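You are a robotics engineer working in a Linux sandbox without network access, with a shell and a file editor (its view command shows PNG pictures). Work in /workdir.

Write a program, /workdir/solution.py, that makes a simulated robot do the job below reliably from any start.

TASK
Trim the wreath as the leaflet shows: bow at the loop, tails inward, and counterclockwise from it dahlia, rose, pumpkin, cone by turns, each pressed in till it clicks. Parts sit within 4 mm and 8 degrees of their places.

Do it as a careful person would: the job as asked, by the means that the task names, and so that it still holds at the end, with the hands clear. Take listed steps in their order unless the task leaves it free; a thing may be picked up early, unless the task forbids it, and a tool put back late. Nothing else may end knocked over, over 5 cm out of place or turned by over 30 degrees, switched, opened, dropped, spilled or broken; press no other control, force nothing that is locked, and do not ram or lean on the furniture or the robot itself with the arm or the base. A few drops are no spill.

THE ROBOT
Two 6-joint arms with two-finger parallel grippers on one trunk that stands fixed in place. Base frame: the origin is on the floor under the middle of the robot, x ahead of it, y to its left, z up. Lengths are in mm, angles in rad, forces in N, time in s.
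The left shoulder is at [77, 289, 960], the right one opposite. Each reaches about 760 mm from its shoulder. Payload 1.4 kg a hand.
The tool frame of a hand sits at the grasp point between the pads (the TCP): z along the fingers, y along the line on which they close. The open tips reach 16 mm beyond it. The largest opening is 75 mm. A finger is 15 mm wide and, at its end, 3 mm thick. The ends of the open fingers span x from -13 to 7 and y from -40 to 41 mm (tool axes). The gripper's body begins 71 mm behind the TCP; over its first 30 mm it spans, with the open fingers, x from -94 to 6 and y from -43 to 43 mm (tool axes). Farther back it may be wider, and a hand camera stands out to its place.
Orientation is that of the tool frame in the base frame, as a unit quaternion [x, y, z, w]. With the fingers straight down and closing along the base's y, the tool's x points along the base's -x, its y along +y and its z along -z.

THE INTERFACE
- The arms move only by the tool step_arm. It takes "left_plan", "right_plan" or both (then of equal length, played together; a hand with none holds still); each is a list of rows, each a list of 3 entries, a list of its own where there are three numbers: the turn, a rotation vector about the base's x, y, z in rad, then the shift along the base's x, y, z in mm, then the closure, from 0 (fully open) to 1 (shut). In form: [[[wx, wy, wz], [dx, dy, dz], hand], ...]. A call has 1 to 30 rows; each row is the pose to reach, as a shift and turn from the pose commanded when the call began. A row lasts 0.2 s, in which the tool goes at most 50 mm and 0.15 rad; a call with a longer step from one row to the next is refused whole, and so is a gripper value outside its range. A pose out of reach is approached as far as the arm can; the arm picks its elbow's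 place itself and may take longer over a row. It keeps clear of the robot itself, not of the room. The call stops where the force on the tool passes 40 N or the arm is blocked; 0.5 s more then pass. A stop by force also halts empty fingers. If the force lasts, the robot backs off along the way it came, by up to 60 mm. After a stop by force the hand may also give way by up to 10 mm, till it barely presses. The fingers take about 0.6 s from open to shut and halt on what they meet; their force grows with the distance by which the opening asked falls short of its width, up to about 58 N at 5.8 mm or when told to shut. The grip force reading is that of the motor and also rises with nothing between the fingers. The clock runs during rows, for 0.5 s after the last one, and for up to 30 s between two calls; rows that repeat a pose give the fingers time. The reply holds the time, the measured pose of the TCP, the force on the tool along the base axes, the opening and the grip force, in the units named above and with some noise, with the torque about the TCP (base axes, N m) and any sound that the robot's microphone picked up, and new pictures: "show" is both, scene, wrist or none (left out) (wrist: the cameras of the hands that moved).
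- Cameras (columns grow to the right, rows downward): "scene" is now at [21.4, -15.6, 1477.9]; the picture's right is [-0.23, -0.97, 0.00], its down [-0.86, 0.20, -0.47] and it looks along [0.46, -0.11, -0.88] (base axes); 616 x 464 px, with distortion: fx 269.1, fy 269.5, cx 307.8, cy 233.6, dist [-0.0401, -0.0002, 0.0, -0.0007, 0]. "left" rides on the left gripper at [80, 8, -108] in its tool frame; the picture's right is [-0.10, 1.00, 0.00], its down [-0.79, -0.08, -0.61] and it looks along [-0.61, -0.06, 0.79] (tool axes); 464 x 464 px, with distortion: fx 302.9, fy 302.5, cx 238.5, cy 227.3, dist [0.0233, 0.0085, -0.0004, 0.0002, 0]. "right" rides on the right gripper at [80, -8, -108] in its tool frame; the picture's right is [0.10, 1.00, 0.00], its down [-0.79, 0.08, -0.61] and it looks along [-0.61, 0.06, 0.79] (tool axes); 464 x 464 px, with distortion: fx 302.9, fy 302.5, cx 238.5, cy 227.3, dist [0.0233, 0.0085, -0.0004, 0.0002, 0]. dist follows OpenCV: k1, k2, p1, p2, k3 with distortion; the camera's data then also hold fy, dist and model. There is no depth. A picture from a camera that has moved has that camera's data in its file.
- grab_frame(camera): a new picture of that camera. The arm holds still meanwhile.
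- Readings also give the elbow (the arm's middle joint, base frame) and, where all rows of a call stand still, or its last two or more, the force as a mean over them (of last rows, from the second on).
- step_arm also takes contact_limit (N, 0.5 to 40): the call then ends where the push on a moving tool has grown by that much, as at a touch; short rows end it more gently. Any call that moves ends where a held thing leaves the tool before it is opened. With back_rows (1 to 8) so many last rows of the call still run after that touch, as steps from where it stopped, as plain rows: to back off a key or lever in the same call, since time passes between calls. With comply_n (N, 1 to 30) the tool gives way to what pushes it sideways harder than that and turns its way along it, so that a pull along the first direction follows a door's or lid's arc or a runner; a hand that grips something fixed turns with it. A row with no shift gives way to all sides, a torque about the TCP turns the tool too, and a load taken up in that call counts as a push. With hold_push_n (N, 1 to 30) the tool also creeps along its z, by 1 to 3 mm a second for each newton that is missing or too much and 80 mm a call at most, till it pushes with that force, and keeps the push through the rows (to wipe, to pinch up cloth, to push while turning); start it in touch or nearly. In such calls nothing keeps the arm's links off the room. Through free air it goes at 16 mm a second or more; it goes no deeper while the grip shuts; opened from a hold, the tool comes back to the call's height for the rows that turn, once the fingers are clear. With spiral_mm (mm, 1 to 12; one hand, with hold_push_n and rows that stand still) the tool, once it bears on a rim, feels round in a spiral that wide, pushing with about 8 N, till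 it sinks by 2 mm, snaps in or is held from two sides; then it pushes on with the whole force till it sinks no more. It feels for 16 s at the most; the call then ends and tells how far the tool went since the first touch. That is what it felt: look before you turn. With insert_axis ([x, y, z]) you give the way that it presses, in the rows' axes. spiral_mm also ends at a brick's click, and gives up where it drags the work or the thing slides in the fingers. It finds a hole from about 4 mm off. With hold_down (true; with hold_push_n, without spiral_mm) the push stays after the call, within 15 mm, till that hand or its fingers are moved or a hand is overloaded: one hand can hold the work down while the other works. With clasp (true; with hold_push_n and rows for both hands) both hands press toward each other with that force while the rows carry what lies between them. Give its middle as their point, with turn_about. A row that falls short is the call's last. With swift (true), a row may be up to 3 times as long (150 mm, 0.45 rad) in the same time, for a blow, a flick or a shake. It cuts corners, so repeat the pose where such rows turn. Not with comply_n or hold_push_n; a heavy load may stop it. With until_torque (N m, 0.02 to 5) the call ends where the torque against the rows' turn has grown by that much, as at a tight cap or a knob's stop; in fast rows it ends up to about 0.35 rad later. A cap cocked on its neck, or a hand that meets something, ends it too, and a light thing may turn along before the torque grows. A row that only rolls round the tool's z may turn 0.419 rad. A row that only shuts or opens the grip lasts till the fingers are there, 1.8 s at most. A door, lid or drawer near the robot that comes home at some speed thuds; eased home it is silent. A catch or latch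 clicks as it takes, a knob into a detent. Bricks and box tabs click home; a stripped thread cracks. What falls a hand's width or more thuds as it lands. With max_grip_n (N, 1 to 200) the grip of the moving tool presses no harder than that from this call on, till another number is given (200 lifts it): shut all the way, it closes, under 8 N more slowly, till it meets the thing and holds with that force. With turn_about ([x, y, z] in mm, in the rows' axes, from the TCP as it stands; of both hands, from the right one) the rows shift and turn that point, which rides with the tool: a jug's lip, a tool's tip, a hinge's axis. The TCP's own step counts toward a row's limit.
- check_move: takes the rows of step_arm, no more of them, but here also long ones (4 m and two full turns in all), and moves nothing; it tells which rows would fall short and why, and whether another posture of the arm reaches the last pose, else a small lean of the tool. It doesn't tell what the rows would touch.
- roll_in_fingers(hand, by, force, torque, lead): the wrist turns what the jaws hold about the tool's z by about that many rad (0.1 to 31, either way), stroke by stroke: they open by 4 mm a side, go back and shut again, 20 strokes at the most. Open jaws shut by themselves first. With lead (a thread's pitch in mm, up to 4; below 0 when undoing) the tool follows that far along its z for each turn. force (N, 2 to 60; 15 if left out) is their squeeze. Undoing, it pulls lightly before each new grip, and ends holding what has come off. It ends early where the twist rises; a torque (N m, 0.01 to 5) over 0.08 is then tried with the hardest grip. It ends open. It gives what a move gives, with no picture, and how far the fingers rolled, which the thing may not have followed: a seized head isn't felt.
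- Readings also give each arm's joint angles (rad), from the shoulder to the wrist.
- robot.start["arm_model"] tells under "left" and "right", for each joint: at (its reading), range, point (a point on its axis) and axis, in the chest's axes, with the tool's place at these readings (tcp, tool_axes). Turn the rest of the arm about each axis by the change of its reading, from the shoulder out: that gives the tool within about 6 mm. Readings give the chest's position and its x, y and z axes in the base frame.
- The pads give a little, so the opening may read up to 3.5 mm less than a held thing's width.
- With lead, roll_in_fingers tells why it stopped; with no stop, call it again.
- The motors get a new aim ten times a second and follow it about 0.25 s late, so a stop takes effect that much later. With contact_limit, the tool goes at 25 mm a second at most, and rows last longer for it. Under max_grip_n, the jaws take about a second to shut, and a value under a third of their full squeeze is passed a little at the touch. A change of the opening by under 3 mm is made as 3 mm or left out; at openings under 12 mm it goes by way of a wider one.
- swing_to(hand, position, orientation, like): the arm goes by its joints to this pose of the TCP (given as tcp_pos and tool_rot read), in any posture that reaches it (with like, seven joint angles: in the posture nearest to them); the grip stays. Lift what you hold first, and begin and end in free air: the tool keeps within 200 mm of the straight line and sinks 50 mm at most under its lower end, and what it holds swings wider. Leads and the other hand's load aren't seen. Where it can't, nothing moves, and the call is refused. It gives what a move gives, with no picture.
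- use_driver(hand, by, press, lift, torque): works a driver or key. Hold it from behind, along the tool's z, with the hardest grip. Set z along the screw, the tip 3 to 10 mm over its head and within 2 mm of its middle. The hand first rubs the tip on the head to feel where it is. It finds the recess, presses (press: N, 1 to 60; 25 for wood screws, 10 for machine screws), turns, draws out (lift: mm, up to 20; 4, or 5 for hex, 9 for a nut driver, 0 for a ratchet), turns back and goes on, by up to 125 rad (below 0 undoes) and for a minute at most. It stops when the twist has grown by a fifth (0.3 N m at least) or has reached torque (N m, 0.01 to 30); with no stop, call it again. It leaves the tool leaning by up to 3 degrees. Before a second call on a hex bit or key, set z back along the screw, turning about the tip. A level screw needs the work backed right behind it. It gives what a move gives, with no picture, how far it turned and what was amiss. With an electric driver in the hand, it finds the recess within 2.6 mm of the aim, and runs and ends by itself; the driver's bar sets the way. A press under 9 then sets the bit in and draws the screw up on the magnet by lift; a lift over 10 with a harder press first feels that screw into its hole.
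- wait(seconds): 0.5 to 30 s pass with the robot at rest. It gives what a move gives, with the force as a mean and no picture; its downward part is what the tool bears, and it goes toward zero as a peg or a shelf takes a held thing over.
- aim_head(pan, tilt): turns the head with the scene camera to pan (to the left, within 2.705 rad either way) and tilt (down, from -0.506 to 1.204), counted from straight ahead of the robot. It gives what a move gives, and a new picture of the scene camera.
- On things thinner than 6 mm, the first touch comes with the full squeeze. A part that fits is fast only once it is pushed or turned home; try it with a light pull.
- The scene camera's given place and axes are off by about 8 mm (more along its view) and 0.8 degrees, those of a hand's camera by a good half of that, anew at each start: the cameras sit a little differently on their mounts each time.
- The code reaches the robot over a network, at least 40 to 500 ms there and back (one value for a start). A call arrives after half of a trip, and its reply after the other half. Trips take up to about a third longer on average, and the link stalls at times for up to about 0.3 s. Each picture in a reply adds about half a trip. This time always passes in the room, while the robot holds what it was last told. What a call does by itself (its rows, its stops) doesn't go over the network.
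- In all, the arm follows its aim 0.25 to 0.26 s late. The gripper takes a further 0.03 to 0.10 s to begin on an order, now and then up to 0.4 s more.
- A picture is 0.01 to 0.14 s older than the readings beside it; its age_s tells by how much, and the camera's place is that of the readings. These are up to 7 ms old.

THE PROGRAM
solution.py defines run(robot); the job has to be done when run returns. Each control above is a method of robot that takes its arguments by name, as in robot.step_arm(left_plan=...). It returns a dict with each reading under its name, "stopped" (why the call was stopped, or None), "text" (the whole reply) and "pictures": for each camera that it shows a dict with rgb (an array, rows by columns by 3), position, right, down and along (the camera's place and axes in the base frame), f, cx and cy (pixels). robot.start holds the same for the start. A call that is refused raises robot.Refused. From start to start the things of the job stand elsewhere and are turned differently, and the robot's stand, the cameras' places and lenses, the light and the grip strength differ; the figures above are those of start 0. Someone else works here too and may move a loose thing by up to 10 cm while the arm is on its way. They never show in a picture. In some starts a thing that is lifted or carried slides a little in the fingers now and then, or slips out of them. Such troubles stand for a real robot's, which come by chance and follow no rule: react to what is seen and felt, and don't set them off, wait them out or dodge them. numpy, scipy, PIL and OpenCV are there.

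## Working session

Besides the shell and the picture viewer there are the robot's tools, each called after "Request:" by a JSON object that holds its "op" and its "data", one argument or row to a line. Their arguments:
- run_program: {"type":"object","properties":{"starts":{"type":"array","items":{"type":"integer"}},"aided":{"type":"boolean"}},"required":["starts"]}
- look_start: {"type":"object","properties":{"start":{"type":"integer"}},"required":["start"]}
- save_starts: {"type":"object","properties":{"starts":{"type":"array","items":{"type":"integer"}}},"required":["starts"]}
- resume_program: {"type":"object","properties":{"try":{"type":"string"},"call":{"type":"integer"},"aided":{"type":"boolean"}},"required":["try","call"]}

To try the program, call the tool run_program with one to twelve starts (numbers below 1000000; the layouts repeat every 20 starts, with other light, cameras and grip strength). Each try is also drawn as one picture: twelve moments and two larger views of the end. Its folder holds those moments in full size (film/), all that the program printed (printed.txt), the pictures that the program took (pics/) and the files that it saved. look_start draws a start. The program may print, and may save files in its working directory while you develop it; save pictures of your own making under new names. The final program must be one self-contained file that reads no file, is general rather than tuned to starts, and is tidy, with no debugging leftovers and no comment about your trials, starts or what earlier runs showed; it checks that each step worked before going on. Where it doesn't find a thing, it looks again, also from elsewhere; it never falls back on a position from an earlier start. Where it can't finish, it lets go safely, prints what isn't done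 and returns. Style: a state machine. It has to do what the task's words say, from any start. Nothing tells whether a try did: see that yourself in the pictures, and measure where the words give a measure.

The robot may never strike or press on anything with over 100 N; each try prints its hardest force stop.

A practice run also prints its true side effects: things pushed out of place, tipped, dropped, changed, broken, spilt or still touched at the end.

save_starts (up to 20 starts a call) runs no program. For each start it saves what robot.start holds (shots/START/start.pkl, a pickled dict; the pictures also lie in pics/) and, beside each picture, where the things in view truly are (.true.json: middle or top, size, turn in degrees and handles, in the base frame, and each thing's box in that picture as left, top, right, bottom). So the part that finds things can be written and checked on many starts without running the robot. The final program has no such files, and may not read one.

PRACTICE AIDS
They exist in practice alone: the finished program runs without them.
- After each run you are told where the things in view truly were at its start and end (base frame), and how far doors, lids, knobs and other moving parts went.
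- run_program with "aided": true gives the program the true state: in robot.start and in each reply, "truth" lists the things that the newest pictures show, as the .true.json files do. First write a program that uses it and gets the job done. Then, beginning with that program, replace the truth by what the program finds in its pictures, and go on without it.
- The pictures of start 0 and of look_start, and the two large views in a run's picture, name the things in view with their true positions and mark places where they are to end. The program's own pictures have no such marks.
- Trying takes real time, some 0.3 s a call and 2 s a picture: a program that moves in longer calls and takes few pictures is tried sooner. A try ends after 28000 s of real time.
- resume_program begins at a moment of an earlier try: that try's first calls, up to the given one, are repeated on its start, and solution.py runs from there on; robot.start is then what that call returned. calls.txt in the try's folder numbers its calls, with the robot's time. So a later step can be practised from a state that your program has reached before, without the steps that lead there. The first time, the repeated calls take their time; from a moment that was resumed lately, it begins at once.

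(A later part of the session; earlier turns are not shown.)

Request:
{"op": "run_program", "data": {
  "starts": [0,4,9,16,25,30,12,33,34,15,18,19],
  "aided": true
}}

```text
start 0: the program ran to its end; ended at 2480 s after 1404 calls; force stops 0; side effects: none; picture: runs/025_start0/film.png
truly, at the start (base frame, mm): wreath ring middle [431.0, -80.0, 749.0], turned -90.0 degrees; dahlia pick middle [486.0, -563.0, 762.0], turned -58.0 degrees; rose pick middle [358.0, 236.0, 770.0], turned -90.0 degrees; pumpkin pick middle [435.0, -315.0, 776.0], turned -90.0 degrees; cone pick middle [276.0, 282.0, 759.0], turned -78.0 degrees; dahlia pick middle [506.0, 291.0, 762.0], turned -48.0 degrees; rose pick middle [518.0, 156.0, 770.0], turned -90.0 degrees; pumpkin pick middle [336.0, -483.0, 758.0], turned -30.0 degrees; cone pick middle [275.0, -315.0, 781.0], turned -90.0 degrees; dahlia pick middle [545.0, -470.0, 762.0], turned -161.0 degrees; rose pick middle [438.0, 156.0, 770.0], turned -90.0 degrees; pumpkin pick middle [217.0, 149.0, 758.0], turned 118.0 degrees; cone pick middle [599.0, 241.0, 760.0], turned -53.0 degrees; dahlia pick middle [226.0, -475.0, 762.0], turned 166.0 degrees; rose pick middle [358.0, 156.0, 770.0], turned -90.0 degrees; pumpkin pick middle [561.0, -269.0, 762.0], turned 54.0 degrees
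truly, at the end (base frame, mm): wreath ring middle [427.0, -83.0, 749.0], turned -91.0 degrees; dahlia pick middle [528.0, -10.0, 766.0], turned 93.0 degrees; rose pick middle [484.0, 5.0, 768.0], turned -174.0 degrees; pumpkin pick middle [314.0, -190.0, 774.0], turned 0.0 degrees; cone pick middle [507.0, -145.0, 779.0], turned -76.0 degrees; dahlia pick middle [359.0, 49.0, 766.0], turned -114.0 degrees; rose pick middle [306.0, -143.0, 768.0], turned -171.0 degrees; pumpkin pick middle [495.0, -194.0, 774.0], turned 140.0 degrees; cone pick middle [364.0, -193.0, 779.0], turned 168.0 degrees; dahlia pick middle [268.0, -105.0, 766.0], turned -10.0 degrees; rose pick middle [447.0, -197.0, 768.0], turned -161.0 degrees; pumpkin pick middle [455.0, 51.0, 774.0], turned 110.0 degrees; cone pick middle [406.0, 35.0, 779.0], turned -127.0 degrees; dahlia pick middle [405.0, -224.0, 766.0], turned 13.0 degrees; rose pick middle [330.0, 5.0, 768.0], turned 128.0 degrees; pumpkin pick middle [284.0, -11.0, 774.0], turned -79.0 degrees
Setback: no rose is where one seemed to be.
Setback: a part lies beyond the cameras' reach.
Setback: no rose is where one seemed to be.
17 of 17 parts have clicked home.

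start 4: the program ran to its end; ended at 2377 s after 1415 calls; force stops 0; side effects: none; picture: runs/025_start4/film.png
truly, at the start (base frame, mm): wreath ring middle [482.0, -26.0, 749.0], turned -82.0 degrees; rose pick middle [292.0, 362.0, 764.0], turned 111.0 degrees; pumpkin pick middle [275.0, -400.0, 758.0], turned 14.0 degrees; cone pick middle [482.0, 367.0, 760.0], turned 21.0 degrees; dahlia pick middle [486.0, 284.0, 768.0], turned -90.0 degrees; rose pick middle [581.0, 359.0, 764.0], turned -24.0 degrees; pumpkin pick middle [405.0, -265.0, 776.0], turned -90.0 degrees; cone pick middle [352.0, -415.0, 760.0], turned -111.0 degrees; rose pick middle [642.0, 252.0, 764.0], turned -29.0 degrees; pumpkin pick middle [325.0, 205.0, 776.0], turned -90.0 degrees; cone pick middle [565.0, 285.0, 781.0], turned -90.0 degrees; dahlia pick middle [375.0, -466.0, 762.0], turned 180.0 degrees; rose pick middle [408.0, 206.0, 770.0], turned -90.0 degrees; cone pick middle [485.0, -345.0, 781.0], turned -90.0 degrees; ribbon bow middle [476.0, -476.0, 760.0], turned 154.0 degrees; cream pumpkin slat middle [605.0, 613.0, 817.0], turned 0.0 degrees
truly, at the end (base frame, mm): wreath ring middle [475.0, -27.0, 749.0], turned -84.0 degrees; dahlia pick middle [569.0, 58.0, 766.0], turned -31.0 degrees; rose pick middle [507.0, -132.0, 768.0], turned -51.0 degrees; pumpkin pick middle [324.0, 27.0, 774.0], turned 178.0 degrees; cone pick middle [562.0, -78.0, 779.0], turned 27.0 degrees; dahlia pick middle [390.0, 96.0, 766.0], turned -144.0 degrees; rose pick middle [521.0, 71.0, 768.0], turned -99.0 degrees; pumpkin pick middle [375.0, -147.0, 774.0], turned -74.0 degrees; cone pick middle [440.0, 88.0, 779.0], turned -124.0 degrees;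 dahlia pick middle [319.0, -68.0, 766.0], turned 20.0 degrees; rose pick middle [372.0, 52.0, 768.0], turned -121.0 degrees; pumpkin pick middle [486.0, 110.0, 774.0], turned -63.0 degrees; cone pick middle [337.0, -22.0, 779.0], turned -150.0 degrees; dahlia pick middle [471.0, -171.0, 766.0], turned -69.0 degrees; rose pick middle [362.0, -101.0, 768.0], turned -156.0 degrees; pumpkin pick middle [556.0, -128.0, 774.0], turned 103.0 degrees
17 of 17 parts have clicked home.

start 9: the program ran to its end; ended at 2406 s after 1480 calls; force stops 0; side effects: none; picture: runs/025_start9/film.png
truly, at the start (base frame, mm): wreath ring middle [508.0, -20.0, 749.0], turned -92.0 degrees; dahlia pick middle [456.0, -346.0, 768.0], turned -90.0 degrees; rose pick middle [329.0, 198.0, 764.0], turned -11.0 degrees; cone pick middle [375.0, 285.0, 781.0], turned -90.0 degrees; dahlia pick middle [536.0, 284.0, 768.0], turned -90.0 degrees; rose pick middle [618.0, 206.0, 770.0], turned -90.0 degrees; pumpkin pick middle [516.0, -222.0, 759.0], turned -108.0 degrees; cone pick middle [387.0, -459.0, 760.0], turned 165.0 degrees; rose pick middle [445.0, 362.0, 764.0], turned 35.0 degrees; pumpkin pick middle [376.0, 366.0, 758.0], turned 58.0 degrees; cone pick middle [615.0, 285.0, 781.0], turned -90.0 degrees; dahlia pick middle [321.0, -350.0, 762.0], turned 82.0 degrees; rose pick middle [752.0, 221.0, 764.0], turned -97.0 degrees; pumpkin pick middle [690.0, -205.0, 758.0], turned 76.0 degrees; cone pick middle [536.0, -387.0, 768.0], turned 54.0 degrees; ribbon bow middle [580.0, -490.0, 760.0], turned -164.0 degrees
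truly, at the end (base frame, mm): wreath ring middle [497.0, -14.0, 749.0], turned -93.0 degrees; dahlia pick middle [602.0, 56.0, 766.0], turned 2.0 degrees; rose pick middle [512.0, -123.0, 768.0], turned -57.0 degrees; pumpkin pick middle [561.0, -127.0, 774.0], turned 167.0 degrees; cone pick middle [480.0, 105.0, 779.0], turned -129.0 degrees; dahlia pick middle [432.0, 121.0, 766.0], turned -159.0 degrees; rose pick middle [374.0, -68.0, 768.0], turned -134.0 degrees; pumpkin pick middle [356.0, 63.0, 774.0], turned -103.0 degrees; cone pick middle [361.0, 13.0, 779.0], turned 116.0 degrees; dahlia pick middle [336.0, -33.0, 766.0], turned -95.0 degrees; rose pick middle [407.0, 81.0, 768.0], turned -95.0 degrees; pumpkin pick middle [529.0, 119.0, 774.0], turned 89.0 degrees; cone pick middle [430.0, -122.0, 779.0], turned -119.0 degrees; dahlia pick middle [469.0, -153.0, 766.0], turned 22.0 degrees; rose pick middle [556.0, 78.0, 768.0], turned -57.0 degrees; pumpkin pick middle [379.0, -117.0, 774.0], turned 32.0 degrees
Setback: cannot reshape array of size 0 into shape (0,newaxis,3).
Setback: cannot reshape array of size 0 into shape (0,newaxis,3).
Setback: cannot reshape array of size 0 into shape (0,newaxis,3).
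Setback: cannot reshape array of size 0 into shape (0,newaxis,3).
Setback: cannot reshape array of size 0 into shape (0,newaxis,3).
Setback: cannot reshape array of size 0 into shape (0,newaxis,3).
Setback: cannot reshape array of size 0 into shape (0,newaxis,3).
17 of 17 parts have clicked home.

start 16: the program ran to its end; ended at 2622 s after 1685 calls; force stops 0; side effects: none; picture: runs/025_start16/film.png
truly, at the start (base frame, mm): wreath ring middle [537.0, 66.0, 749.0], turned -93.0 degrees; dahlia pick middle [456.0, -246.0, 768.0], turned -90.0 degrees; rose pick middle [442.0, 471.0, 764.0], turned 45.0 degrees; pumpkin pick middle [717.0, -150.0, 758.0], turned 97.0 degrees; cone pick middle [302.0, 431.0, 761.0], turned 115.0 degrees; dahlia pick middle [756.0, 462.0, 762.0], turned 104.0 degrees; rose pick middle [695.0, 327.0, 764.0], turned 47.0 degrees; pumpkin pick middle [350.0, -357.0, 758.0], turned 130.0 degrees; cone pick middle [375.0, -165.0, 781.0], turned -90.0 degrees; dahlia pick middle [684.0, -265.0, 762.0], turned 94.0 degrees; rose pick middle [538.0, 306.0, 770.0], turned -90.0 degrees; pumpkin pick middle [533.0, 448.0, 758.0], turned -69.0 degrees; cone pick middle [615.0, 385.0, 781.0], turned -90.0 degrees; dahlia pick middle [376.0, -246.0, 768.0], turned -90.0 degrees; rose pick middle [458.0, 306.0, 770.0], turned -90.0 degrees; pumpkin pick middle [540.0, -395.0, 758.0], turned 102.0 degrees
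truly, at the end (base frame, mm): wreath ring middle [520.0, 57.0, 749.0], turned -92.0 degrees; dahlia pick middle [360.0, 40.0, 766.0], turned -40.0 degrees; rose pick middle [424.0, 152.0, 768.0], turned 61.0 degrees; pumpkin pick middle [403.0, -46.0, 774.0], turned 163.0 degrees; cone pick middle [385.0, 84.0, 779.0], turned 34.0 degrees; dahlia pick middle [623.0, 127.0, 766.0], turned 110.0 degrees; rose pick middle [578.0, 150.0, 768.0], turned -20.0 degrees; pumpkin pick middle [380.0, 134.0, 774.0], turned 170.0 degrees; cone pick middle [454.0, -51.0, 779.0], turned -74.0 degrees; dahlia pick middle [491.0, -82.0, 766.0], turned 78.0 degrees; rose pick middle [537.0, -55.0, 768.0], turned -128.0 degrees; pumpkin pick middle [552.0, 190.0, 774.0], turned 43.0 degrees; cone pick middle [504.0, 176.0, 779.0], turned -85.0 degrees; dahlia pick middle [456.0, 192.0, 766.0], turned -125.0 degrees; rose pick middle [397.0, 2.0, 768.0], turned -165.0 degrees; pumpkin pick middle [584.0, -56.0, 774.0], turned -178.0 degrees
Setback: the way to the dahlia is blocked.
17 of 17 parts have clicked home.

start 25: the program ran to its end; ended at 2778 s after 1753 calls; force stops 0; side effects: none; picture: runs/025_start25/film.png
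truly, at the start (base frame, mm): wreath ring middle [481.0, 20.0, 749.0], turned -90.0 degrees; dahlia pick middle [330.0, -332.0, 762.0], turned 114.0 degrees; rose pick middle [408.0, 336.0, 770.0], turned -90.0 degrees; cone pick middle [272.0, 341.0, 762.0], turned -88.0 degrees; dahlia pick middle [360.0, 414.0, 762.0], turned -88.0 degrees; rose pick middle [615.0, 243.0, 764.0], turned 132.0 degrees; pumpkin pick middle [465.0, -444.0, 758.0], turned 98.0 degrees; cone pick middle [325.0, -215.0, 781.0], turned -90.0 degrees; dahlia pick middle [566.0, -296.0, 768.0], turned -90.0 degrees; rose pick middle [488.0, 256.0, 770.0], turned -90.0 degrees; pumpkin pick middle [271.0, 236.0, 762.0], turned -145.0 degrees; dahlia pick middle [358.0, -419.0, 762.0], turned 140.0 degrees; rose pick middle [583.0, 422.0, 764.0], turned -22.0 degrees; pumpkin pick middle [420.0, -416.0, 759.0], turned -125.0 degrees; cone pick middle [642.0, -197.0, 760.0], turned 126.0 degrees; ribbon bow middle [628.0, -402.0, 753.0], turned 2.0 degrees
truly, at the end (base frame, mm): wreath ring middle [474.0, 13.0, 749.0], turned -90.0 degrees; dahlia pick middle [315.0, -13.0, 766.0], turned -61.0 degrees; rose pick middle [375.0, 100.0, 768.0], turned 117.0 degrees; pumpkin pick middle [330.0, 83.0, 774.0], turned 159.0 degrees; cone pick middle [337.0, 33.0, 779.0], turned 153.0 degrees; dahlia pick middle [403.0, 144.0, 766.0], turned -142.0 degrees; rose pick middle [524.0, 104.0, 768.0], turned 84.0 degrees; pumpkin pick middle [544.0, -97.0, 774.0], turned -6.0 degrees; cone pick middle [413.0, -98.0, 779.0], turned -61.0 degrees; dahlia pick middle [576.0, 87.0, 766.0], turned -22.0 degrees; rose pick middle [354.0, -49.0, 768.0], turned -163.0 degrees; pumpkin pick middle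 [500.0, 147.0, 774.0], turned 157.0 degrees; cone pick middle [452.0, 131.0, 779.0], turned -97.0 degrees; dahlia pick middle [453.0, -131.0, 766.0], turned -148.0 degrees; rose pick middle [496.0, -98.0, 768.0], turned -111.0 degrees; pumpkin pick middle [362.0, -96.0, 774.0], turned -157.0 degrees
Setback: no rose is where one seemed to be.
Setback: the way to the cone is blocked.
Setback: cannot reshape array of size 0 into shape (0,newaxis,3).
Setback: cannot reshape array of size 0 into shape (0,newaxis,3).
Setback: cannot reshape array of size 0 into shape (0,newaxis,3).
Setback: cannot reshape array of size 0 into shape (0,newaxis,3).
Setback: cannot reshape array of size 0 into shape (0,newaxis,3).
Setback: cannot reshape array of size 0 into shape (0,newaxis,3).
Setback: cannot reshape array of size 0 into shape (0,newaxis,3).
Setback: the cone is no longer there.
17 of 17 parts have clicked home.

start 30: the program ran to its end; ended at 2491 s after 1511 calls; force stops 0; side effects: none; picture: runs/025_start30/film.png
truly, at the start (base frame, mm): wreath ring middle [506.0, -42.0, 749.0], turned -88.0 degrees; dahlia pick middle [576.0, -512.0, 762.0], turned 57.0 degrees; rose pick middle [322.0, 365.0, 764.0], turned -105.0 degrees; pumpkin pick middle [461.0, -464.0, 758.0], turned -178.0 degrees; cone pick middle [401.0, 374.0, 759.0], turned 113.0 degrees; dahlia pick middle [555.0, 333.0, 753.0], turned -51.0 degrees; rose pick middle [336.0, 278.0, 764.0], turned -111.0 degrees; pumpkin pick middle [455.0, -265.0, 776.0], turned -90.0 degrees; cone pick middle [375.0, -265.0, 781.0], turned -90.0 degrees; dahlia pick middle [383.0, -458.0, 762.0], turned -130.0 degrees; rose pick middle [538.0, 206.0, 770.0], turned -90.0 degrees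; pumpkin pick middle [321.0, 198.0, 762.0], turned 122.0 degrees; cone pick middle [615.0, 285.0, 781.0], turned -90.0 degrees; dahlia pick middle [329.0, -355.0, 762.0], turned 1.0 degrees; rose pick middle [710.0, 293.0, 764.0], turned 159.0 degrees; pumpkin pick middle [656.0, -452.0, 758.0], turned -127.0 degrees
truly, at the end (base frame, mm): wreath ring middle [501.0, -39.0, 749.0], turned -89.0 degrees; dahlia pick middle [478.0, -180.0, 766.0], turned 120.0 degrees; rose pick middle [553.0, 50.0, 768.0], turned 147.0 degrees; pumpkin pick middle [571.0, -148.0, 774.0], turned 177.0 degrees; cone pick middle [364.0, -20.0, 779.0], turned 25.0 degrees; dahlia pick middle [601.0, 34.0, 766.0], turned -129.0 degrees; rose pick middle [377.0, -102.0, 768.0], turned 139.0 degrees; pumpkin pick middle [389.0, -148.0, 774.0], turned -1.0 degrees; cone pick middle [440.0, -150.0, 779.0], turned -67.0 degrees; dahlia pick middle [430.0, 93.0, 766.0], turned -74.0 degrees; rose pick middle [523.0, -152.0, 768.0], turned -150.0 degrees; pumpkin pick middle [525.0, 96.0, 774.0], turned -106.0 degrees; cone pick middle [477.0, 79.0, 779.0], turned -82.0 degrees; dahlia pick middle [340.0, -63.0, 766.0], turned 51.0 degrees; rose pick middle [399.0, 50.0, 768.0], turned 61.0 degrees; pumpkin pick middle [356.0, 30.0, 774.0], turned 79.0 degrees
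Setback: the fingers missed the cone.
Setback: the bow didn't find its hole.
17 of 17 parts have clicked home.

start 12: the program ran to its end; ended at 3148 s after 1642 calls; force stops 1, the hardest at 40 N; side effects: none; picture: runs/025_start12/film.png
truly, at the start (base frame, mm): wreath ring middle [431.0, 70.0, 749.0], turned -89.0 degrees; dahlia pick middle [356.0, -246.0, 768.0], turned -90.0 degrees; rose pick middle [486.0, 458.0, 764.0], turned -69.0 degrees; pumpkin pick middle [723.0, -232.0, 758.0], turned -31.0 degrees; cone pick middle [246.0, 430.0, 762.0], turned -152.0 degrees; dahlia pick middle [355.0, 306.0, 768.0], turned 45.0 degrees; rose pick middle [518.0, 306.0, 770.0], turned -90.0 degrees; pumpkin pick middle [629.0, -202.0, 758.0], turned -32.0 degrees; cone pick middle [275.0, -165.0, 781.0], turned -90.0 degrees; dahlia pick middle [516.0, -246.0, 768.0], turned -90.0 degrees; rose pick middle [438.0, 306.0, 770.0], turned -90.0 degrees; pumpkin pick middle [275.0, 305.0, 776.0], turned -90.0 degrees; cone pick middle [605.0, 276.0, 760.0], turned -69.0 degrees; dahlia pick middle [542.0, -372.0, 762.0], turned -67.0 degrees; rose pick middle [672.0, 417.0, 764.0], turned 47.0 degrees; pumpkin pick middle [482.0, -421.0, 758.0], turned -36.0 degrees
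truly, at the end (base frame, mm): wreath ring middle [448.0, 56.0, 749.0], turned -93.0 degrees; dahlia pick middle [553.0, 122.0, 766.0], turned -130.0 degrees; rose pick middle [354.0, 149.0, 768.0], turned 122.0 degrees; pumpkin pick middle [510.0, -58.0, 774.0], turned 86.0 degrees; cone pick middle [312.0, 84.0, 779.0], turned -28.0 degrees; dahlia pick middle [387.0, 194.0, 766.0], turned -18.0 degrees; rose pick middle [323.0, 2.0, 768.0], turned -166.0 degrees; pumpkin pick middle [329.0, -45.0, 774.0], turned -102.0 degrees; cone pick middle [379.0, -50.0, 779.0], turned 134.0 degrees; dahlia pick middle [287.0, 42.0, 766.0], turned 16.0 degrees; rose pick middle [462.0, -58.0, 768.0], turned -154.0 degrees; pumpkin pick middle [482.0, 189.0, 774.0], turned -72.0 degrees; cone pick middle [433.0, 175.0, 779.0], turned 119.0 degrees; dahlia pick middle [416.0, -83.0, 766.0], turned 105.0 degrees; rose pick middle [505.0, 147.0, 768.0], turned -2.0 degrees; pumpkin pick middle [482.0, -421.0, 758.0], turned -36.0 degrees
Setback: no rose is where one seemed to be.
Setback: no rose is where one seemed to be.
Setback: no rose is where one seemed to be.
Setback: the way to the pumpkin is blocked.
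Setback: the pumpkin is out of reach.
Setback: the ring's holes aren't where they were.
Setback: the pumpkin is out of reach.
Setback: the pumpkin is out of reach.
Setback: the pumpkin is out of reach.
Setback: the pumpkin is out of reach.
Setback: the pumpkin is out of reach.
Setback: the pumpkin is out of reach.
Setback: the pumpkin is out of reach.
Setback: the pumpkin is out of reach.
Setback: the pumpkin is out of reach.
Setback: the pumpkin is out of reach.
Setback: the pumpkin is out of reach.
Setback: the pumpkin is out of reach.
Setback: the pumpkin is out of reach.
Setback: the cone has slid in the fingers.
Not done: the pumpkin at hole 7 isn't in.
16 of 17 parts have clicked home.

start 33: the program ran to its end; ended at 3066 s after 1828 calls; force stops 0; side effects: none; picture: runs/025_start33/film.png
truly, at the start (base frame, mm): wreath ring middle [531.0, -30.0, 749.0], turned -90.0 degrees; dahlia pick middle [534.0, -381.0, 762.0], turned 63.0 degrees; rose pick middle [336.0, 280.0, 764.0], turned 167.0 degrees; pumpkin pick middle [679.0, -481.0, 758.0], turned -83.0 degrees; cone pick middle [389.0, 349.0, 760.0], turned -64.0 degrees; dahlia pick middle [536.0, 284.0, 768.0], turned -90.0 degrees; rose pick middle [666.0, 194.0, 764.0], turned -18.0 degrees; pumpkin pick middle [435.0, -431.0, 758.0], turned 102.0 degrees; cone pick middle [375.0, -265.0, 781.0], turned -90.0 degrees; dahlia pick middle [696.0, -310.0, 762.0], turned -140.0 degrees; rose pick middle [746.0, 263.0, 764.0], turned 129.0 degrees; pumpkin pick middle [450.0, 353.0, 758.0], turned -159.0 degrees; cone pick middle [606.0, 329.0, 763.0], turned 112.0 degrees; dahlia pick middle [376.0, -346.0, 768.0], turned -90.0 degrees; rose pick middle [458.0,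 206.0, 770.0], turned -90.0 degrees; pumpkin pick middle [573.0, -214.0, 758.0], turned 18.0 degrees
truly, at the end (base frame, mm): wreath ring middle [523.0, -25.0, 749.0], turned -87.0 degrees; dahlia pick middle [505.0, -168.0, 766.0], turned 137.0 degrees; rose pick middle [425.0, 59.0, 768.0], turned -137.0 degrees; pumpkin pick middle [415.0, -138.0, 774.0], turned 82.0 degrees; cone pick middle [606.0, -82.0, 779.0], turned -14.0 degrees; dahlia pick middle [620.0, 51.0, 766.0], turned -150.0 degrees; rose pick middle [573.0, 72.0, 768.0], turned -33.0 degrees; pumpkin pick middle [376.0, 39.0, 774.0], turned 166.0 degrees; cone pick middle [465.0, -138.0, 779.0], turned 180.0 degrees; dahlia pick middle [363.0, -58.0, 766.0], turned -153.0 degrees; rose pick middle [543.0, -134.0, 768.0], turned 31.0 degrees; pumpkin pick middle [543.0, 110.0, 774.0], turned 75.0 degrees; cone pick middle [385.0, -11.0, 779.0], turned -175.0 degrees; dahlia pick middle [447.0, 103.0, 766.0], turned -100.0 degrees; rose pick middle [404.0, -92.0, 768.0], turned -165.0 degrees; pumpkin pick middle [596.0, -132.0, 774.0], turned -48.0 degrees
Setback: the way to the rose is blocked.
Setback: no rose is where one seemed to be.
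Setback: the cone didn't find its hole.
Setback: the cone didn't find its hole.
Setback: the hands met.
17 of 17 parts have clicked home.

start 34: the program ran to its end; ended at 2371 s after 1381 calls; force stops 0; side effects: none; picture: runs/025_start34/film.png
truly, at the start (base frame, mm): wreath ring middle [434.0, 60.0, 749.0], turned -89.0 degrees; dahlia pick middle [250.0, -315.0, 762.0], turned 89.0 degrees; rose pick middle [571.0, 466.0, 764.0], turned -76.0 degrees; pumpkin pick middle [435.0, -165.0, 776.0], turned -90.0 degrees; cone pick middle [253.0, 461.0, 760.0], turned 85.0 degrees; dahlia pick middle [629.0, 398.0, 762.0], turned 82.0 degrees; rose pick middle [607.0, 326.0, 764.0], turned 79.0 degrees; pumpkin pick middle [223.0, -278.0, 762.0], turned -91.0 degrees; cone pick middle [275.0, -165.0, 781.0], turned -90.0 degrees; dahlia pick middle [545.0, -295.0, 762.0], turned -118.0 degrees; rose pick middle [438.0, 306.0, 770.0], turned -90.0 degrees; pumpkin pick middle [209.0, 277.0, 758.0], turned -112.0 degrees; cone pick middle [515.0, 385.0, 781.0], turned -90.0 degrees; dahlia pick middle [620.0, -151.0, 762.0], turned 91.0 degrees; rose pick middle [342.0, 432.0, 764.0], turned 0.0 degrees; pumpkin pick middle [430.0, -425.0, 758.0], turned -72.0 degrees
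truly, at the end (base frame, mm): wreath ring middle [430.0, 60.0, 749.0], turned -89.0 degrees; dahlia pick middle [408.0, -84.0, 766.0], turned 170.0 degrees; rose pick middle [331.0, 145.0, 768.0], turned 154.0 degrees; pumpkin pick middle [319.0, -50.0, 774.0], turned -67.0 degrees; cone pick middle [293.0, 78.0, 779.0], turned 34.0 degrees; dahlia pick middle [359.0, 192.0, 766.0], turned -43.0 degrees; rose pick middle [479.0, 152.0, 768.0], turned 60.0 degrees; pumpkin pick middle [454.0, 194.0, 774.0], turned -42.0 degrees; cone pick middle [369.0, -52.0, 779.0], turned 139.0 degrees; dahlia pick middle [269.0, 34.0, 766.0], turned 48.0 degrees; rose pick middle [452.0, -53.0, 768.0], turned -149.0 degrees; pumpkin pick middle [285.0, 128.0, 774.0], turned 86.0 degrees; cone pick middle [406.0, 177.0, 779.0], turned -122.0 degrees; dahlia pick middle [528.0, 135.0, 766.0], turned 106.0 degrees; rose pick middle [310.0, -2.0, 768.0], turned -131.0 degrees; pumpkin pick middle [500.0, -50.0, 774.0], turned -136.0 degrees
17 of 17 parts have clicked home.

start 15: the program ran to its end; ended at 2509 s after 1421 calls; force stops 0; side effects: none; picture: runs/025_start15/film.png
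truly, at the start (base frame, mm): wreath ring middle [495.0, 36.0, 749.0], turned -93.0 degrees; dahlia pick middle [406.0, -296.0, 768.0], turned -90.0 degrees; rose pick middle [419.0, 390.0, 764.0], turned 154.0 degrees; pumpkin pick middle [485.0, -215.0, 776.0], turned -90.0 degrees; cone pick middle [286.0, 367.0, 759.0], turned -75.0 degrees; dahlia pick middle [560.0, 417.0, 762.0], turned -171.0 degrees; rose pick middle [632.0, 328.0, 764.0], turned 179.0 degrees; pumpkin pick middle [578.0, -157.0, 762.0], turned 35.0 degrees; cone pick middle [260.0, -254.0, 760.0], turned 176.0 degrees; dahlia pick middle [623.0, -283.0, 762.0], turned 33.0 degrees; rose pick middle [488.0, 256.0, 770.0], turned -90.0 degrees; pumpkin pick middle [252.0, 299.0, 762.0], turned 173.0 degrees; dahlia pick middle [322.0, -422.0, 762.0], turned 92.0 degrees; rose pick middle [408.0, 256.0, 770.0], turned -90.0 degrees; pumpkin pick middle [589.0, -341.0, 758.0], turned 70.0 degrees; cone pick middle [485.0, -295.0, 781.0], turned -90.0 degrees
truly, at the end (base frame, mm): wreath ring middle [489.0, 34.0, 749.0], turned -93.0 degrees; dahlia pick middle [594.0, 101.0, 766.0], turned -113.0 degrees; rose pick middle [397.0, 131.0, 768.0], turned -36.0 degrees; pumpkin pick middle [371.0, -69.0, 774.0], turned -72.0 degrees; cone pick middle [353.0, 60.0, 779.0], turned 141.0 degrees; dahlia pick middle [424.0, 171.0, 766.0], turned 95.0 degrees; rose pick middle [362.0, -22.0, 768.0], turned 128.0 degrees; pumpkin pick middle [521.0, 166.0, 774.0], turned -67.0 degrees; cone pick middle [566.0, -31.0, 779.0], turned -169.0 degrees; dahlia pick middle [326.0, 18.0, 766.0], turned 91.0 degrees; rose pick middle [550.0, 121.0, 768.0], turned -143.0 degrees; pumpkin pick middle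 [348.0, 111.0, 774.0], turned -136.0 degrees; cone pick middle [472.0, 152.0, 779.0], turned -145.0 degrees; dahlia pick middle [459.0, -108.0, 766.0], turned -173.0 degrees; rose pick middle [504.0, -81.0, 768.0], turned -157.0 degrees; pumpkin pick middle [553.0, -80.0, 774.0], turned 29.0 degrees
17 of 17 parts have clicked home.

start 18: the program ran to its end; ended at 3830 s after 1955 calls; force stops 0; side effects: none; picture: runs/025_start18/film.png
truly, at the start (base frame, mm): wreath ring middle [491.0, 62.0, 749.0], turned -87.0 degrees; dahlia pick middle [406.0, -246.0, 768.0], turned -90.0 degrees; rose pick middle [408.0, 386.0, 770.0], turned -90.0 degrees; pumpkin pick middle [562.0, -107.0, 758.0], turned 44.0 degrees; cone pick middle [254.0, 379.0, 760.0], turned 176.0 degrees; dahlia pick middle [448.0, 466.0, 762.0], turned 84.0 degrees; pumpkin pick middle [434.0, -297.0, 762.0], turned 133.0 degrees; cone pick middle [307.0, -337.0, 760.0], turned 60.0 degrees; dahlia pick middle [725.0, -226.0, 762.0], turned 147.0 degrees; rose pick middle [488.0, 306.0, 770.0], turned -90.0 degrees; pumpkin pick middle [272.0, 321.0, 762.0], turned 123.0 degrees; cone pick middle [562.0, 461.0, 759.0], turned 84.0 degrees; dahlia pick middle [276.0, -252.0, 762.0], turned 157.0 degrees; pumpkin pick middle [669.0, -212.0, 758.0], turned -97.0 degrees; cone pick middle [361.0, -377.0, 760.0], turned -176.0 degrees; ribbon bow middle [622.0, -361.0, 753.0], turned -150.0 degrees
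truly, at the end (base frame, mm): wreath ring middle [481.0, 55.0, 749.0], turned -87.0 degrees; dahlia pick middle [579.0, 134.0, 766.0], turned 21.0 degrees; rose pick middle [361.0, -12.0, 768.0], turned 178.0 degrees; pumpkin pick middle [373.0, -58.0, 774.0], turned 70.0 degrees; cone pick middle [343.0, 69.0, 779.0], turned 16.0 degrees; dahlia pick middle [406.0, 184.0, 766.0], turned -72.0 degrees; rose pick middle [377.0, 138.0, 768.0], turned 102.0 degrees; pumpkin pick middle [501.0, 190.0, 774.0], turned -105.0 degrees; cone pick middle [563.0, -2.0, 779.0], turned 169.0 degrees; dahlia pick middle [320.0, 24.0, 766.0], turned 98.0 degrees; rose pick middle [507.0, -56.0, 768.0], turned -126.0 degrees; pumpkin pick middle [334.0, 119.0, 774.0], turned -14.0 degrees; cone pick middle [453.0, 172.0, 779.0], turned 153.0 degrees; dahlia pick middle [463.0, -87.0, 766.0], turned 115.0 degrees; rose pick middle [527.0, 148.0, 768.0], turned 82.0 degrees; pumpkin pick middle [554.0, -52.0, 774.0], turned 3.0 degrees
Setback: the dahlia didn't find its hole.
Setback: the dahlia didn't find its hole.
Setback: no dahlia is where one seemed to be.
Setback: no rose is where one seemed to be.
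Setback: no rose is where one seemed to be.
Setback: the cone is no longer there.
Setback: no cone is where one seemed to be.
Setback: no cone is where one seemed to be.
17 of 17 parts have clicked home.

start 19: the program ran to its end; ended at 2572 s after 1490 calls; force stops 0; side effects: none; picture: runs/025_start19/film.png
truly, at the start (base frame, mm): wreath ring middle [481.0, 52.0, 749.0], turned 88.0 degrees; rose pick middle [408.0, 386.0, 770.0], turned -90.0 degrees; pumpkin pick middle [485.0, -165.0, 776.0], turned -90.0 degrees; cone pick middle [325.0, 385.0, 781.0], turned -90.0 degrees; dahlia pick middle [655.0, 395.0, 762.0], turned -137.0 degrees; rose pick middle [568.0, 306.0, 770.0], turned -90.0 degrees; pumpkin pick middle [468.0, -403.0, 758.0], turned 81.0 degrees; cone pick middle [325.0, -165.0, 781.0], turned -90.0 degrees; dahlia pick middle [293.0, -394.0, 762.0], turned 92.0 degrees; rose pick middle [488.0, 306.0, 770.0], turned -90.0 degrees; pumpkin pick middle [325.0, 305.0, 776.0], turned -90.0 degrees; cone pick middle [670.0, 269.0, 760.0], turned -42.0 degrees; dahlia pick middle [282.0, -279.0, 762.0], turned -89.0 degrees; rose pick middle [537.0, 470.0, 764.0], turned -130.0 degrees; pumpkin pick middle [638.0, -177.0, 758.0], turned -40.0 degrees; cone pick middle [485.0, -245.0, 781.0], turned -90.0 degrees
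truly, at the end (base frame, mm): wreath ring middle [475.0, 52.0, 749.0], turned 89.0 degrees; dahlia pick middle [371.0, -19.0, 766.0], turned 144.0 degrees; rose pick middle [568.0, -43.0, 768.0], turned 110.0 degrees; pumpkin pick middle [446.0, -81.0, 774.0], turned 147.0 degrees; cone pick middle [612.0, 28.0, 779.0], turned -89.0 degrees; dahlia pick middle [501.0, 192.0, 766.0], turned -128.0 degrees; rose pick middle [422.0, -40.0, 768.0], turned -143.0 degrees; pumpkin pick middle [590.0, 157.0, 774.0], turned -141.0 degrees; cone pick middle [396.0, 115.0, 779.0], turned 13.0 degrees; dahlia pick middle [542.0, -84.0, 766.0], turned -155.0 degrees; rose pick middle [462.0, 165.0, 768.0], turned -86.0 degrees; pumpkin pick middle [409.0, 164.0, 774.0], turned -8.0 degrees; cone pick middle [540.0, 161.0, 779.0], turned 37.0 degrees; dahlia pick middle [638.0, 73.0, 766.0], turned -22.0 degrees; rose pick middle [599.0, 105.0, 768.0], turned 134.0 degrees; pumpkin pick middle [617.0, -22.0, 774.0], turned 179.0 degrees
Setback: the fingers missed the dahlia.
17 of 17 parts have clicked home.
```

```bash
cd /workdir; python3 dev/sum.py 025 | cut -c1-220; grep -h -A12 "SETBACK cannot" runs/025_start9/dev.txt | head -16
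```

```text
025_start0 done 17 pecks 11111111211111112 | choose #1401 t 2474.10 cpu 144 mb 212 12:53:33
   #435 rose r(658,-48) t76/0 s365 <no rose is where one seemed to be  #438>
   #458 <a part lies beyond the cameras' reach  #461>
   #515 rose l(661,40) t60/0 s217 <no rose is where one seemed to be  #518>
   #785 pumpkin r(556,-260) t112/112 s1903 Gr1.31/1066 I(103,1) PASS1.69 I(27,1) PASS0.34 I(76,1) h7 c0.20 sl24.9 SET p1 F14.00 pumpkin r(280,-8) t0/0 s1575 TAMP DONE F22.00
   #1092 cone l(590,241) t95/92 s1889 Gl1.12/2012 I(64,2) I(121,1) PASS1.49 I(61,1) PASS0.18 I(73,1) h4 c0.01 sl23.6 DONE p1 F22.00
025_start12 done 16 pecks 12125111112111421 | choose #1638 t 3139.90 cpu 256 mb 213 13:04:33
   #465 rose l(517,311) t0/0 s1460 Gl0.12/918 I(78,1) h10 c0.06 sl34.3 {#515 left hand out of reach, approached as far as the arm can: row 11 (row 11: the arm would me} DONE p1 F19.80 {#517 stopped in row 1 (left hand): 
   #519 rose l(654,226) t0/0 s525 <no rose is where one seemed to be  #522>
   #540 rose l(689,65) t79/0 s469 <no rose is where one seemed to be  #543>
   #561 rose l(677,167) t135/0 s167 <no rose is where one seemed to be  #564>
   #768 pumpkin r(723,-228) t58/57 s1582 Gr1.41/1888 <the way to the pumpkin is blocked  #791>
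   #804 pumpkin r(480,-418) t61/60 s1787 Grinf <the pumpkin is out of reach  #818>
   #819 pumpkin r(723,-228) t58/57 s1595 Gr1.92/1731 I(36,3) I(99,1) h7 c1.19 sl0.0 {#885 right hand out of reach, approached as far as the arm can: row 3 (row 3: the arm would mee} {#886 right hand out of reach, approac
   #989 pumpkin r(480,-419) t61/60 s1778 Grinf <the pumpkin is out of reach  #1003>
   #1004 pumpkin r(480,-418) t61/60 s1772 Grinf <the pumpkin is out of reach  #1016>
   #1017 pumpkin r(480,-419) t61/60 s1774 Grinf <the pumpkin is out of reach  #1029>
   #1030 pumpkin r(480,-419) t60/60 s1804 Grinf <the pumpkin is out of reach  #1042>
   #1043 pumpkin r(480,-419) t61/60 s1779 Grinf <the pumpkin is out of reach  #1056>
   #1057 pumpkin r(480,-419) t61/60 s1770 Grinf <the pumpkin is out of reach  #1071>
   #1072 pumpkin r(480,-418) t61/60 s1777 Grinf <the pumpkin is out of reach  #1085>
   #1086 pumpkin r(480,-418) t61/60 s1760 Grinf <the pumpkin is out of reach  #1099>
   #1100 pumpkin r(480,-418) t61/60 s1782 Grinf <the pumpkin is out of reach  #1112>
   #1113 pumpkin r(480,-419) t61/60 s1792 Grinf <the pumpkin is out of reach  #1126>
   #1127 pumpkin r(480,-419) t61/60 s1805 Grinf <the pumpkin is out of reach  #1140>
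   #1141 pumpkin r(480,-419) t61/60 s1777 Grinf <the pumpkin is out of reach  #1153>
   #1154 pumpkin r(480,-418) t61/60 s1791 Grinf <the pumpkin is out of reach  #1166>
   #1230 cone l(602,279) t95/95 s1957 Gl1.16/2033 I(60,2) I(119,1) PASS1.43 I(63,1) PASS0.12 I(86,1) h4 c0.02 sl31.0 DONE p1 F22.00
   #1356 cone r(271,-349) t84/0 s2544 Gr1.19/1236 I(87,1) h16 c0.25 sl35.1 <the cone has slid in the fingers  #1396> I(83,1) h16 c0.14 sl39.6 DONE p4 F22.00
   #1539 bow r(437,-335) t0/None s3463 Gr1.35/3485 I(71,0) h0 c0.92 sl26.7 SET p1 F22.00 bow r(560,56) t1/None s3348 TAMP DONE F22.00
025_start15 done 17 pecks 11131111111117111 | choose #1416 t 2501.00 cpu 128 mb 213 12:50:55
   #139 dahlia l(553,416) t0/0 s1025 Gl0.23/719 I(80,1) h5 c0.61 sl32.7 SET p1 F22.00 dahlia l(422,169) t0/0 s629 TAMP DONE F22.00
   #645 pumpkin r(588,-343) t59/59 s1684 Gr2.48/1529 I(95,1) PASS1.61 I(75,1) PASS0.37 I(89,1) h15 c0.17 sl35.7 DONE p1 F22.00
   #1003 cone r(254,-251) t87/89 s2423 Gr0.61/1349 I(80,1) h16 c0.18 sl40.2 DONE p7 F22.00
   #1178 cone l(703,337) t81/82 s2431 Gl1.43/1478 I(94,1) PASS1.54 I(48,1) PASS0.19 I(72,1) h4 c0.02 sl21.1 DONE p1 F22.00
   #1303 bow r(445,-411) t1/None s2901 Gr2.77/2033 I(48,0) PASS1.95 I(54,0) h0 c1.03 sl34.8 SET p1 F22.00 bow l(592,26) t1/None s3909 TAMP DONE F22.00
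025_start16 done 17 pecks 111111114121121231 | choose #1681 t 2615.80 cpu 160 mb 213 12:58:40
   #100 dahlia l(762,458) t0/0 s1001 Gl2.85/411 <the way to the dahlia is blocked  #112>
   #192 dahlia r(461,-250) t0/0 s543 Gr0.27/547 I(60,2) h9 c0.52 sl27.3 SET p1 F28.00 dahlia r(381,46) t0/0 s567 TAMP DONE F22.00
   #335 dahlia l(762,459) t0/0 s1026 Gl3.70/852 I(80,1) h1 c0.48 sl44.2 DONE p1 F22.00
   #628 pumpkin l(535,443) t60/60 s1626 Gl1.84/2022 I(38,2) I(100,1) PASS1.41 I(51,1) PASS0.25 I(68,1) h3 c0.15 sl28.5 DONE p4 F22.00
   #762 pumpkin r(727,-158) t57/57 s2152 Gr1.85/1460 I(117,1) PASS1.71 I(54,1) PASS0.39 I(84,1) h11 c0.20 sl31.5 DONE p1 F22.00
   #881 pumpkin r(549,-403) t60/60 s1890 Gr5.23/1664 I(74,1) PASS1.64 I(65,1) PASS0.56 I(83,1) h15 c0.15 sl28.9 DONE p2 F22.00
   #1212 <BOARD MOVED [-7.4 -5.4 -0. ] #1212> cone l(620,382) t0/0 s1908 Gl0.08/1526 I(83,1) h4 c0.04 sl31.7 DONE p1 F22.00
   #1270 cone l(313,429) t99/99 s1933 Gl1.10/598 I(97,1) PASS1.36 I(45,2) PASS0.06 I(50,1) h8 c0.02 sl22.4 DONE p2 F22.00
   #1391 bow r(497,-328) t2/None s2934 Gr2.62/2940 I(76,0) PASS3.08 I(35,0) PASS1.98 I(97,0) h0 c0.93 sl38.8 SET p3 F22.00 bow r(636,48) t0/None s3358 Gl3.58/2697 I(57,0) PASS2.66 I(40,0) PASS1.31 I(90,0) h0 c0.84 sl36.0
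025_start18 done 17 pecks 11111111111111111 | choose #1951 t 3821.70 cpu 190 mb 213 13:15:03
   #83 dahlia r(282,-246) t0/0 s904 Gr0.52/919 I(43,3) I(93,2) h13 c0.47 sl0.0 <the dahlia didn't find its hole  #121> I(40,3) I(86,2) h13 c0.50 sl0.0 <the dahlia didn't find its hole  #198> I(48,4) I(96,3) I(126,2) PASS
   #353 dahlia r(716,-233) t0/60 s-1318 <no dahlia is where one seemed to be  #356>
   #368 dahlia r(686,-276) t58/60 s1085 Gr1.38/1027 I(59,2) PASS1.53 I(51,1) PASS0.61 I(74,1) h9 c0.21 sl33.2 DONE p1 F22.00
   #498 dahlia l(453,470) t0/0 s643 Gl0.22/475 I(66,2) h5 c0.61 sl26.8 SET p1 F28.00 dahlia l(419,196) t0/0 s614 TAMP DONE F22.00
   #753 rose r(254,-204) t0/0 s-558 <no rose is where one seemed to be  #756>
   #820 rose l(751,172) t55/0 s254 <no rose is where one seemed to be  #823>
   #902 pumpkin r(564,-103) t62/60 s1619 Gr2.75/1223 I(65,1) PASS1.55 I(47,1) PASS0.42 I(75,1) h11 c0.11 sl24.2 DONE p1 F22.00
   #1256 cone r(366,-364) t93/89 s2207 Gr1.57/1767 I(57,2) I(113,1) PASS1.44 I(60,1) PASS0.16 I(92,1) h12 c0.10 sl34.5 DONE p1 F22.00
   #1380 cone r(318,-334) t91/89 s2401 Gr1.14/921 I(89,1) PASS1.44 I(58,2) PASS0.14 I(87,1) h16 c0.10 sl33.7 DONE p1 F22.00
   #1491 cone l(572,465) t81/82 s918 Gl1.15/-1280 <the cone is no longer there  #1505>
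   #1513 cone l(562,86) t101/0 s184 <no cone is where one seemed to be  #1517>
   #1529 cone l(532,110) t72/0 s-172 <no cone is where one seemed to be  #1532>
   #1544 cone l(573,464) t81/82 s791 Gl1.31/-755 I(95,1) PASS1.38 I(50,1) PASS0.08 I(52,1) h4 c0.01 sl24.0 DONE p1 F22.00
   #1660 SEARCH#1663 cone l(258,390) t88/89 s1091 Gl1.13/925 I(90,1) PASS1.35 I(39,2) I(56,2) PASS0.04 I(55,1) h8 c0.01 sl23.1 DONE p1 F22.00
   #1788 bow r(633,-364) t24/None s4355 Gr2.09/2034 I(47,0) I(49,0) PASS2.81 I(53,1) PASS1.30 I(71,0) h0 c0.85 sl32.1 SET p1 F22.00 bow r(596,66) t0/None s3356 TAMP DONE F22.00
025_start19 done 17 pecks 11111131111111211 | choose #1487 t 2566.70 cpu 147 mb 213 12:53:19
   #141 dahlia r(291,-285) t0/0 s863 Gr0.26/866 <the fingers missed the dahlia  #153>
   #727 pumpkin r(647,-183) t62/57 s1517 Gr1.50/1944 I(49,2) I(79,1) PASS1.48 I(40,1) PASS0.39 I(89,1) h7 c0.26 sl37.1 DONE p1 F22.00
   #866 pumpkin r(481,-412) t116/57 s609 Gr2.29/818 I(78,1) PASS3.98 I(29,1) PASS2.47 I(92,1) h11 c2.17 sl40.4 {#988 stopped in row 15 (right hand): the arm was blocked (hand on something outside); the comma} SET p1 F22.
   #1156 cone l(672,259) t94/89 s1922 Gl2.27/2107 I(72,2) I(119,1) PASS1.44 I(58,1) PASS0.16 I(69,1) h12 c0.03 sl16.8 DONE p2 F22.00
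   #1351 bow r(450,-343) t34/None s4122 Gr1.52/2013 I(54,0) I(95,0) PASS1.42 I(94,0) PASS0.12 I(43,0) I(84,0) h0 c0.05 sl0.0 DONE p1 F22.00
025_start25 done 17 pecks 11231121211621811 | choose #1749 t 2771.00 cpu 162 mb 214 12:59:39
   #465 rose r(748,-29) t79/0 s736 <no rose is where one seemed to be  #468>
   #688 pumpkin r(463,-444) t59/57 s2112 Gr3.40/1727 I(88,1) PASS1.78 I(65,1) PASS0.45 I(86,1) h15 c0.17 sl35.8 DONE p1 F22.00
   #810 pumpkin r(742,-297) t60/57 s1667 Gr4.94/1839 I(57,2) I(102,1) PASS1.39 I(50,1) PASS0.28 I(85,1) h7 c0.15 sl34.2 SET p1 F15.40 pumpkin r(330,85) t0/0 s1866 TAMP DONE F22.00
   #973 pumpkin l(267,240) t123/124 s1952 Gr1.75/1443 I(68,1) PASS0.23 I(50,1) h3 c0.11 sl15.6 DONE p6 F22.00
   #1086 cone l(690,369) t83/82 s1886 Gl2.36/1699 <the way to the cone is blocked  #1099>
   #1182 cone r(645,-192) t88/0 s2586 Gr1.13/1466 I(106,1) PASS1.59 I(47,1) PASS0.22 I(84,1) h16 c0.04 sl32.0 DONE p1 F22.00
   #1305 cone l(265,339) t99/98 s1787 Gl1.44/1042 I(72,1) PASS0.32 I(56,2) I(91,1) h8 c0.15 sl0.0 DONE p8 F22.00
   #1426 cone l(691,364) t81/82 s1790 Gl2.48/313 <cannot reshape array of size 0 into shape (0,newaxis,3) Traceb #1453> <cannot reshape array of size 0 into shape (0,newaxis,3) Traceb #1463> <cannot reshape array of size
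   #1514 cone l(453,10) t84/82 s2184 Gl1.21/-87 <the cone is no longer there  #1526>
   #1632 bow r(625,-392) t25/None s3081 Gr3.17/2517 I(81,1) PASS1.74 I(49,0) h0 c1.04 sl30.9 SET p1 F22.00 bow l(582,13) t0/None s3858 TAMP DONE F22.00
025_start30 done 17 pecks 11111111211111111 | choose #1506 t 2483.30 cpu 148 mb 213 12:53:47
   #442 rose l(320,281) t0/0 s1642 Gl0.23/1044 I(60,1) PASS1.90 I(58,2) PASS0.84 I(70,1) h10 c0.14 sl28.6 DONE p1 F22.00
   #903 cone r(540,-389) t84/0 s1510 Gr2.23/2131 <the fingers missed the cone  #916>
   #1058 cone l(395,379) t85/84 s1987 Gl1.25/770 I(102,1) PASS1.35 I(50,2) I(57,2) I(78,2) PASS0.03 I(64,1) h8 c0.01 sl20.9 DONE p1 F22.00
   #1190 cone r(528,-386) t85/0 s1870 Gr3.90/2207 I(45,2) I(86,2) PASS0.43 I(80,1) h16 c0.29 sl42.0 DONE p1 F22.00
   #1279 bow r(668,-301) t2/None s3341 Gr3.00/1831 I(31,0) h0 c3.73 sl13.7 <the bow didn't find its hole  #1325> I(29,0) I(83,0) PASS2.86 I(35,0) PASS1.31 I(72,0) h0 c0.86 sl32.6 SET p1 F22.00 bow r(598,-34) t0/None s337
025_start33 done 17 pecks 11121111121112114 | choose #1824 t 3059.30 cpu 164 mb 214 13:06:08
   #84 dahlia r(519,-387) t0/0 s725 Gr0.40/811 I(72,1) h13 c0.68 sl27.8 SET p1 F22.00 dahlia r(494,-176) t0/0 s661 TAMP DONE F22.00
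   #355 rose l(736,260) t0/0 s1709 Gl0.47/976 <the way to the rose is blocked  #367>
   #494 rose l(807,74) t85/0 s992 <no rose is where one seemed to be  #497>
   #637 pumpkin r(662,-485) t50/57 s1552 Gr1.35/1971 I(34,4) I(81,1) h11 c1.87 sl0.0 SET p1 F22.00 pumpkin r(402,-141) t0/0 s1775 TAMP DONE F22.00
   #734 pumpkin r(559,-214) t58/59 s1450 Gr1.67/1737 I(117,1) PASS1.55 I(47,1) PASS0.23 I(82,1) h15 c0.13 sl30.4 DONE p2 F22.00
   #859 pumpkin r(423,-435) t59/57 s2100 Gr0.47/1119 I(84,1) h7 c0.35 sl36.5 SET p1 F18.20 pumpkin r(369,37) t0/0 s1750 TAMP DONE F22.00
   #1186 cone r(351,-479) t98/0 s2470 Gr1.13/970 I(94,2) PASS0.35 I(51,2) I(103,1) h4 c0.12 sl0.0 <the cone didn't find its hole  #1256> I(59,2) I(95,1) h4 c0.11 sl0.0 <the cone didn't find its hole  #1334> I(51,2) I(116
   #1662 bow r(527,-487) t24/None s2306 Gr3.60/2116 I(69,1) PASS2.64 I(30,0) PASS1.36 I(81,0) h0 c0.90 sl36.4 SET p4 F22.00 bow r(619,-26) t0/None s3352 TAMP DONE F22.00
025_start34 done 17 pecks 11111111111211111 | choose #1377 t 2364.20 cpu 145 mb 213 12:49:49
   #618 pumpkin r(426,-421) t58/57 s1542 Gr6.53/1748 I(71,1) PASS1.42 I(49,1) PASS0.45 I(79,1) h15 c0.22 sl37.8 DONE p1 F22.00
   #988 cone r(343,-296) t97/0 s2281 Gr1.35/551 I(88,1) PASS1.46 I(47,1) PASS0.18 I(88,1) h16 c0.11 sl44.1 DONE p1 F22.00
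   #1224 bow r(322,-388) t25/None s2596 Gr2.64/2894 I(55,0) I(103,0) PASS2.93 I(53,0) PASS1.66 I(92,0) h0 c0.95 sl39.7 SET p1 F22.00 bow r(544,65) t0/None s3197 TAMP DONE F22.00
025_start4 done 17 pecks 31111231111111111 | choose #1410 t 2369.20 cpu 143 mb 212 12:49:58
   #277 dahlia l(490,277) t0/0 s434 Gl0.28/606 I(63,2) h5 c0.58 sl23.6 SET p1 F28.00 dahlia l(400,88) t0/0 s561 TAMP DONE F22.00
   #746 pumpkin r(654,-327) t60/60 s2055 Gr1.57/1525 I(117,1) PASS1.59 I(50,1) PASS0.38 I(84,1) h15 c0.15 sl32.7 DONE p1 F22.00
   #863 pumpkin r(284,-411) t59/57 s1796 Gr0.50/1058 I(73,1) h7 c0.33 sl37.1 SET p1 F14.00 pumpkin r(332,18) t0/0 s1713 TAMP DONE F22.00
   #1255 bow r(480,-497) t2/None s3852 Gr2.47/781 I(75,0) PASS2.65 I(39,0) PASS1.30 I(77,0) h0 c0.81 sl35.6 SET p1 F22.00 bow r(592,-22) t0/None s3233 TAMP DONE F22.00
025_start9 done 17 pecks 11321111111111121 | choose #1475 t 2398.50 cpu 147 mb 213 12:51:15
   #563 pumpkin r(522,-217) t56/57 s811 Gr0.51/899 I(52,1) PASS1.77 <cannot reshape array of size 0 into shape (0,newaxis,3) Traceb #630> <cannot reshape array of size 0 into shape (0,newaxis,3) Traceb #642> <cannot resh
   #686 pumpkin r(697,-203) t68/57 s1475 Gr1.58/1818 I(42,3) I(76,1) h11 c1.89 sl0.0 SET p1 F22.00 pumpkin r(396,-119) t0/0 s1878 TAMP DONE F22.00
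   #846 pumpkin r(716,-418) t58/57 s1742 Gr3.27/1687 I(83,1) PASS1.45 <cannot reshape array of size 0 into shape (0,newaxis,3) Traceb #899> I(61,1) PASS0.23 I(77,1) h15 c0.14 sl22.1 DONE p1 F22.00
   #969 pumpkin r(479,-11) t60/60 s1934 Gr0.81/1148 I(92,1) h7 c0.50 sl35.3 SET p1 F14.00 pumpkin r(372,61) t0/0 s1747 TAMP DONE F22.00
   #1381 bow r(593,-504) t3/None s3987 Gr2.63/4116 I(56,0) h0 c0.98 sl18.5 SET p1 F22.00 bow r(617,-17) t0/None s3484 TAMP DONE F22.00
SETBACK cannot reshape array of size 0 into shape (0,newaxis,3) Traceback (most recent call last):
  File "solution.py", line 2036, in run
    state = state()
  File "solution.py", line 2166, in inspect
    q = side_view(self.pilot, hand, sights)
  File "solution.py", line 1520, in side_view
    lines = (stem[:, None] + directions[best, None, None] * np.arange(6.0, 100.0, 6.0)[:, None]).reshape(len(best), -1, 3)
ValueError: cannot reshape array of size 0 into shape (0,newaxis,3)

== recover #638 t 1023.40 cpu 55 mb 213 12:15:00
   #639 wait {'seconds': 0.5}
   #640 l  14 [ -1.7 313.8 362.1] -> [ 485.   297.4 1261.4] F [ 1.1 -0.5 -0.4] w 41.6 51.6 t 1028.3 
   #641 wait {'seconds': 0.5}
--
SETBACK cannot reshape array of size 0 into shape (0,newaxis,3) Traceback (most recent call last):
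  File "solution.py", line 2036, in run
```

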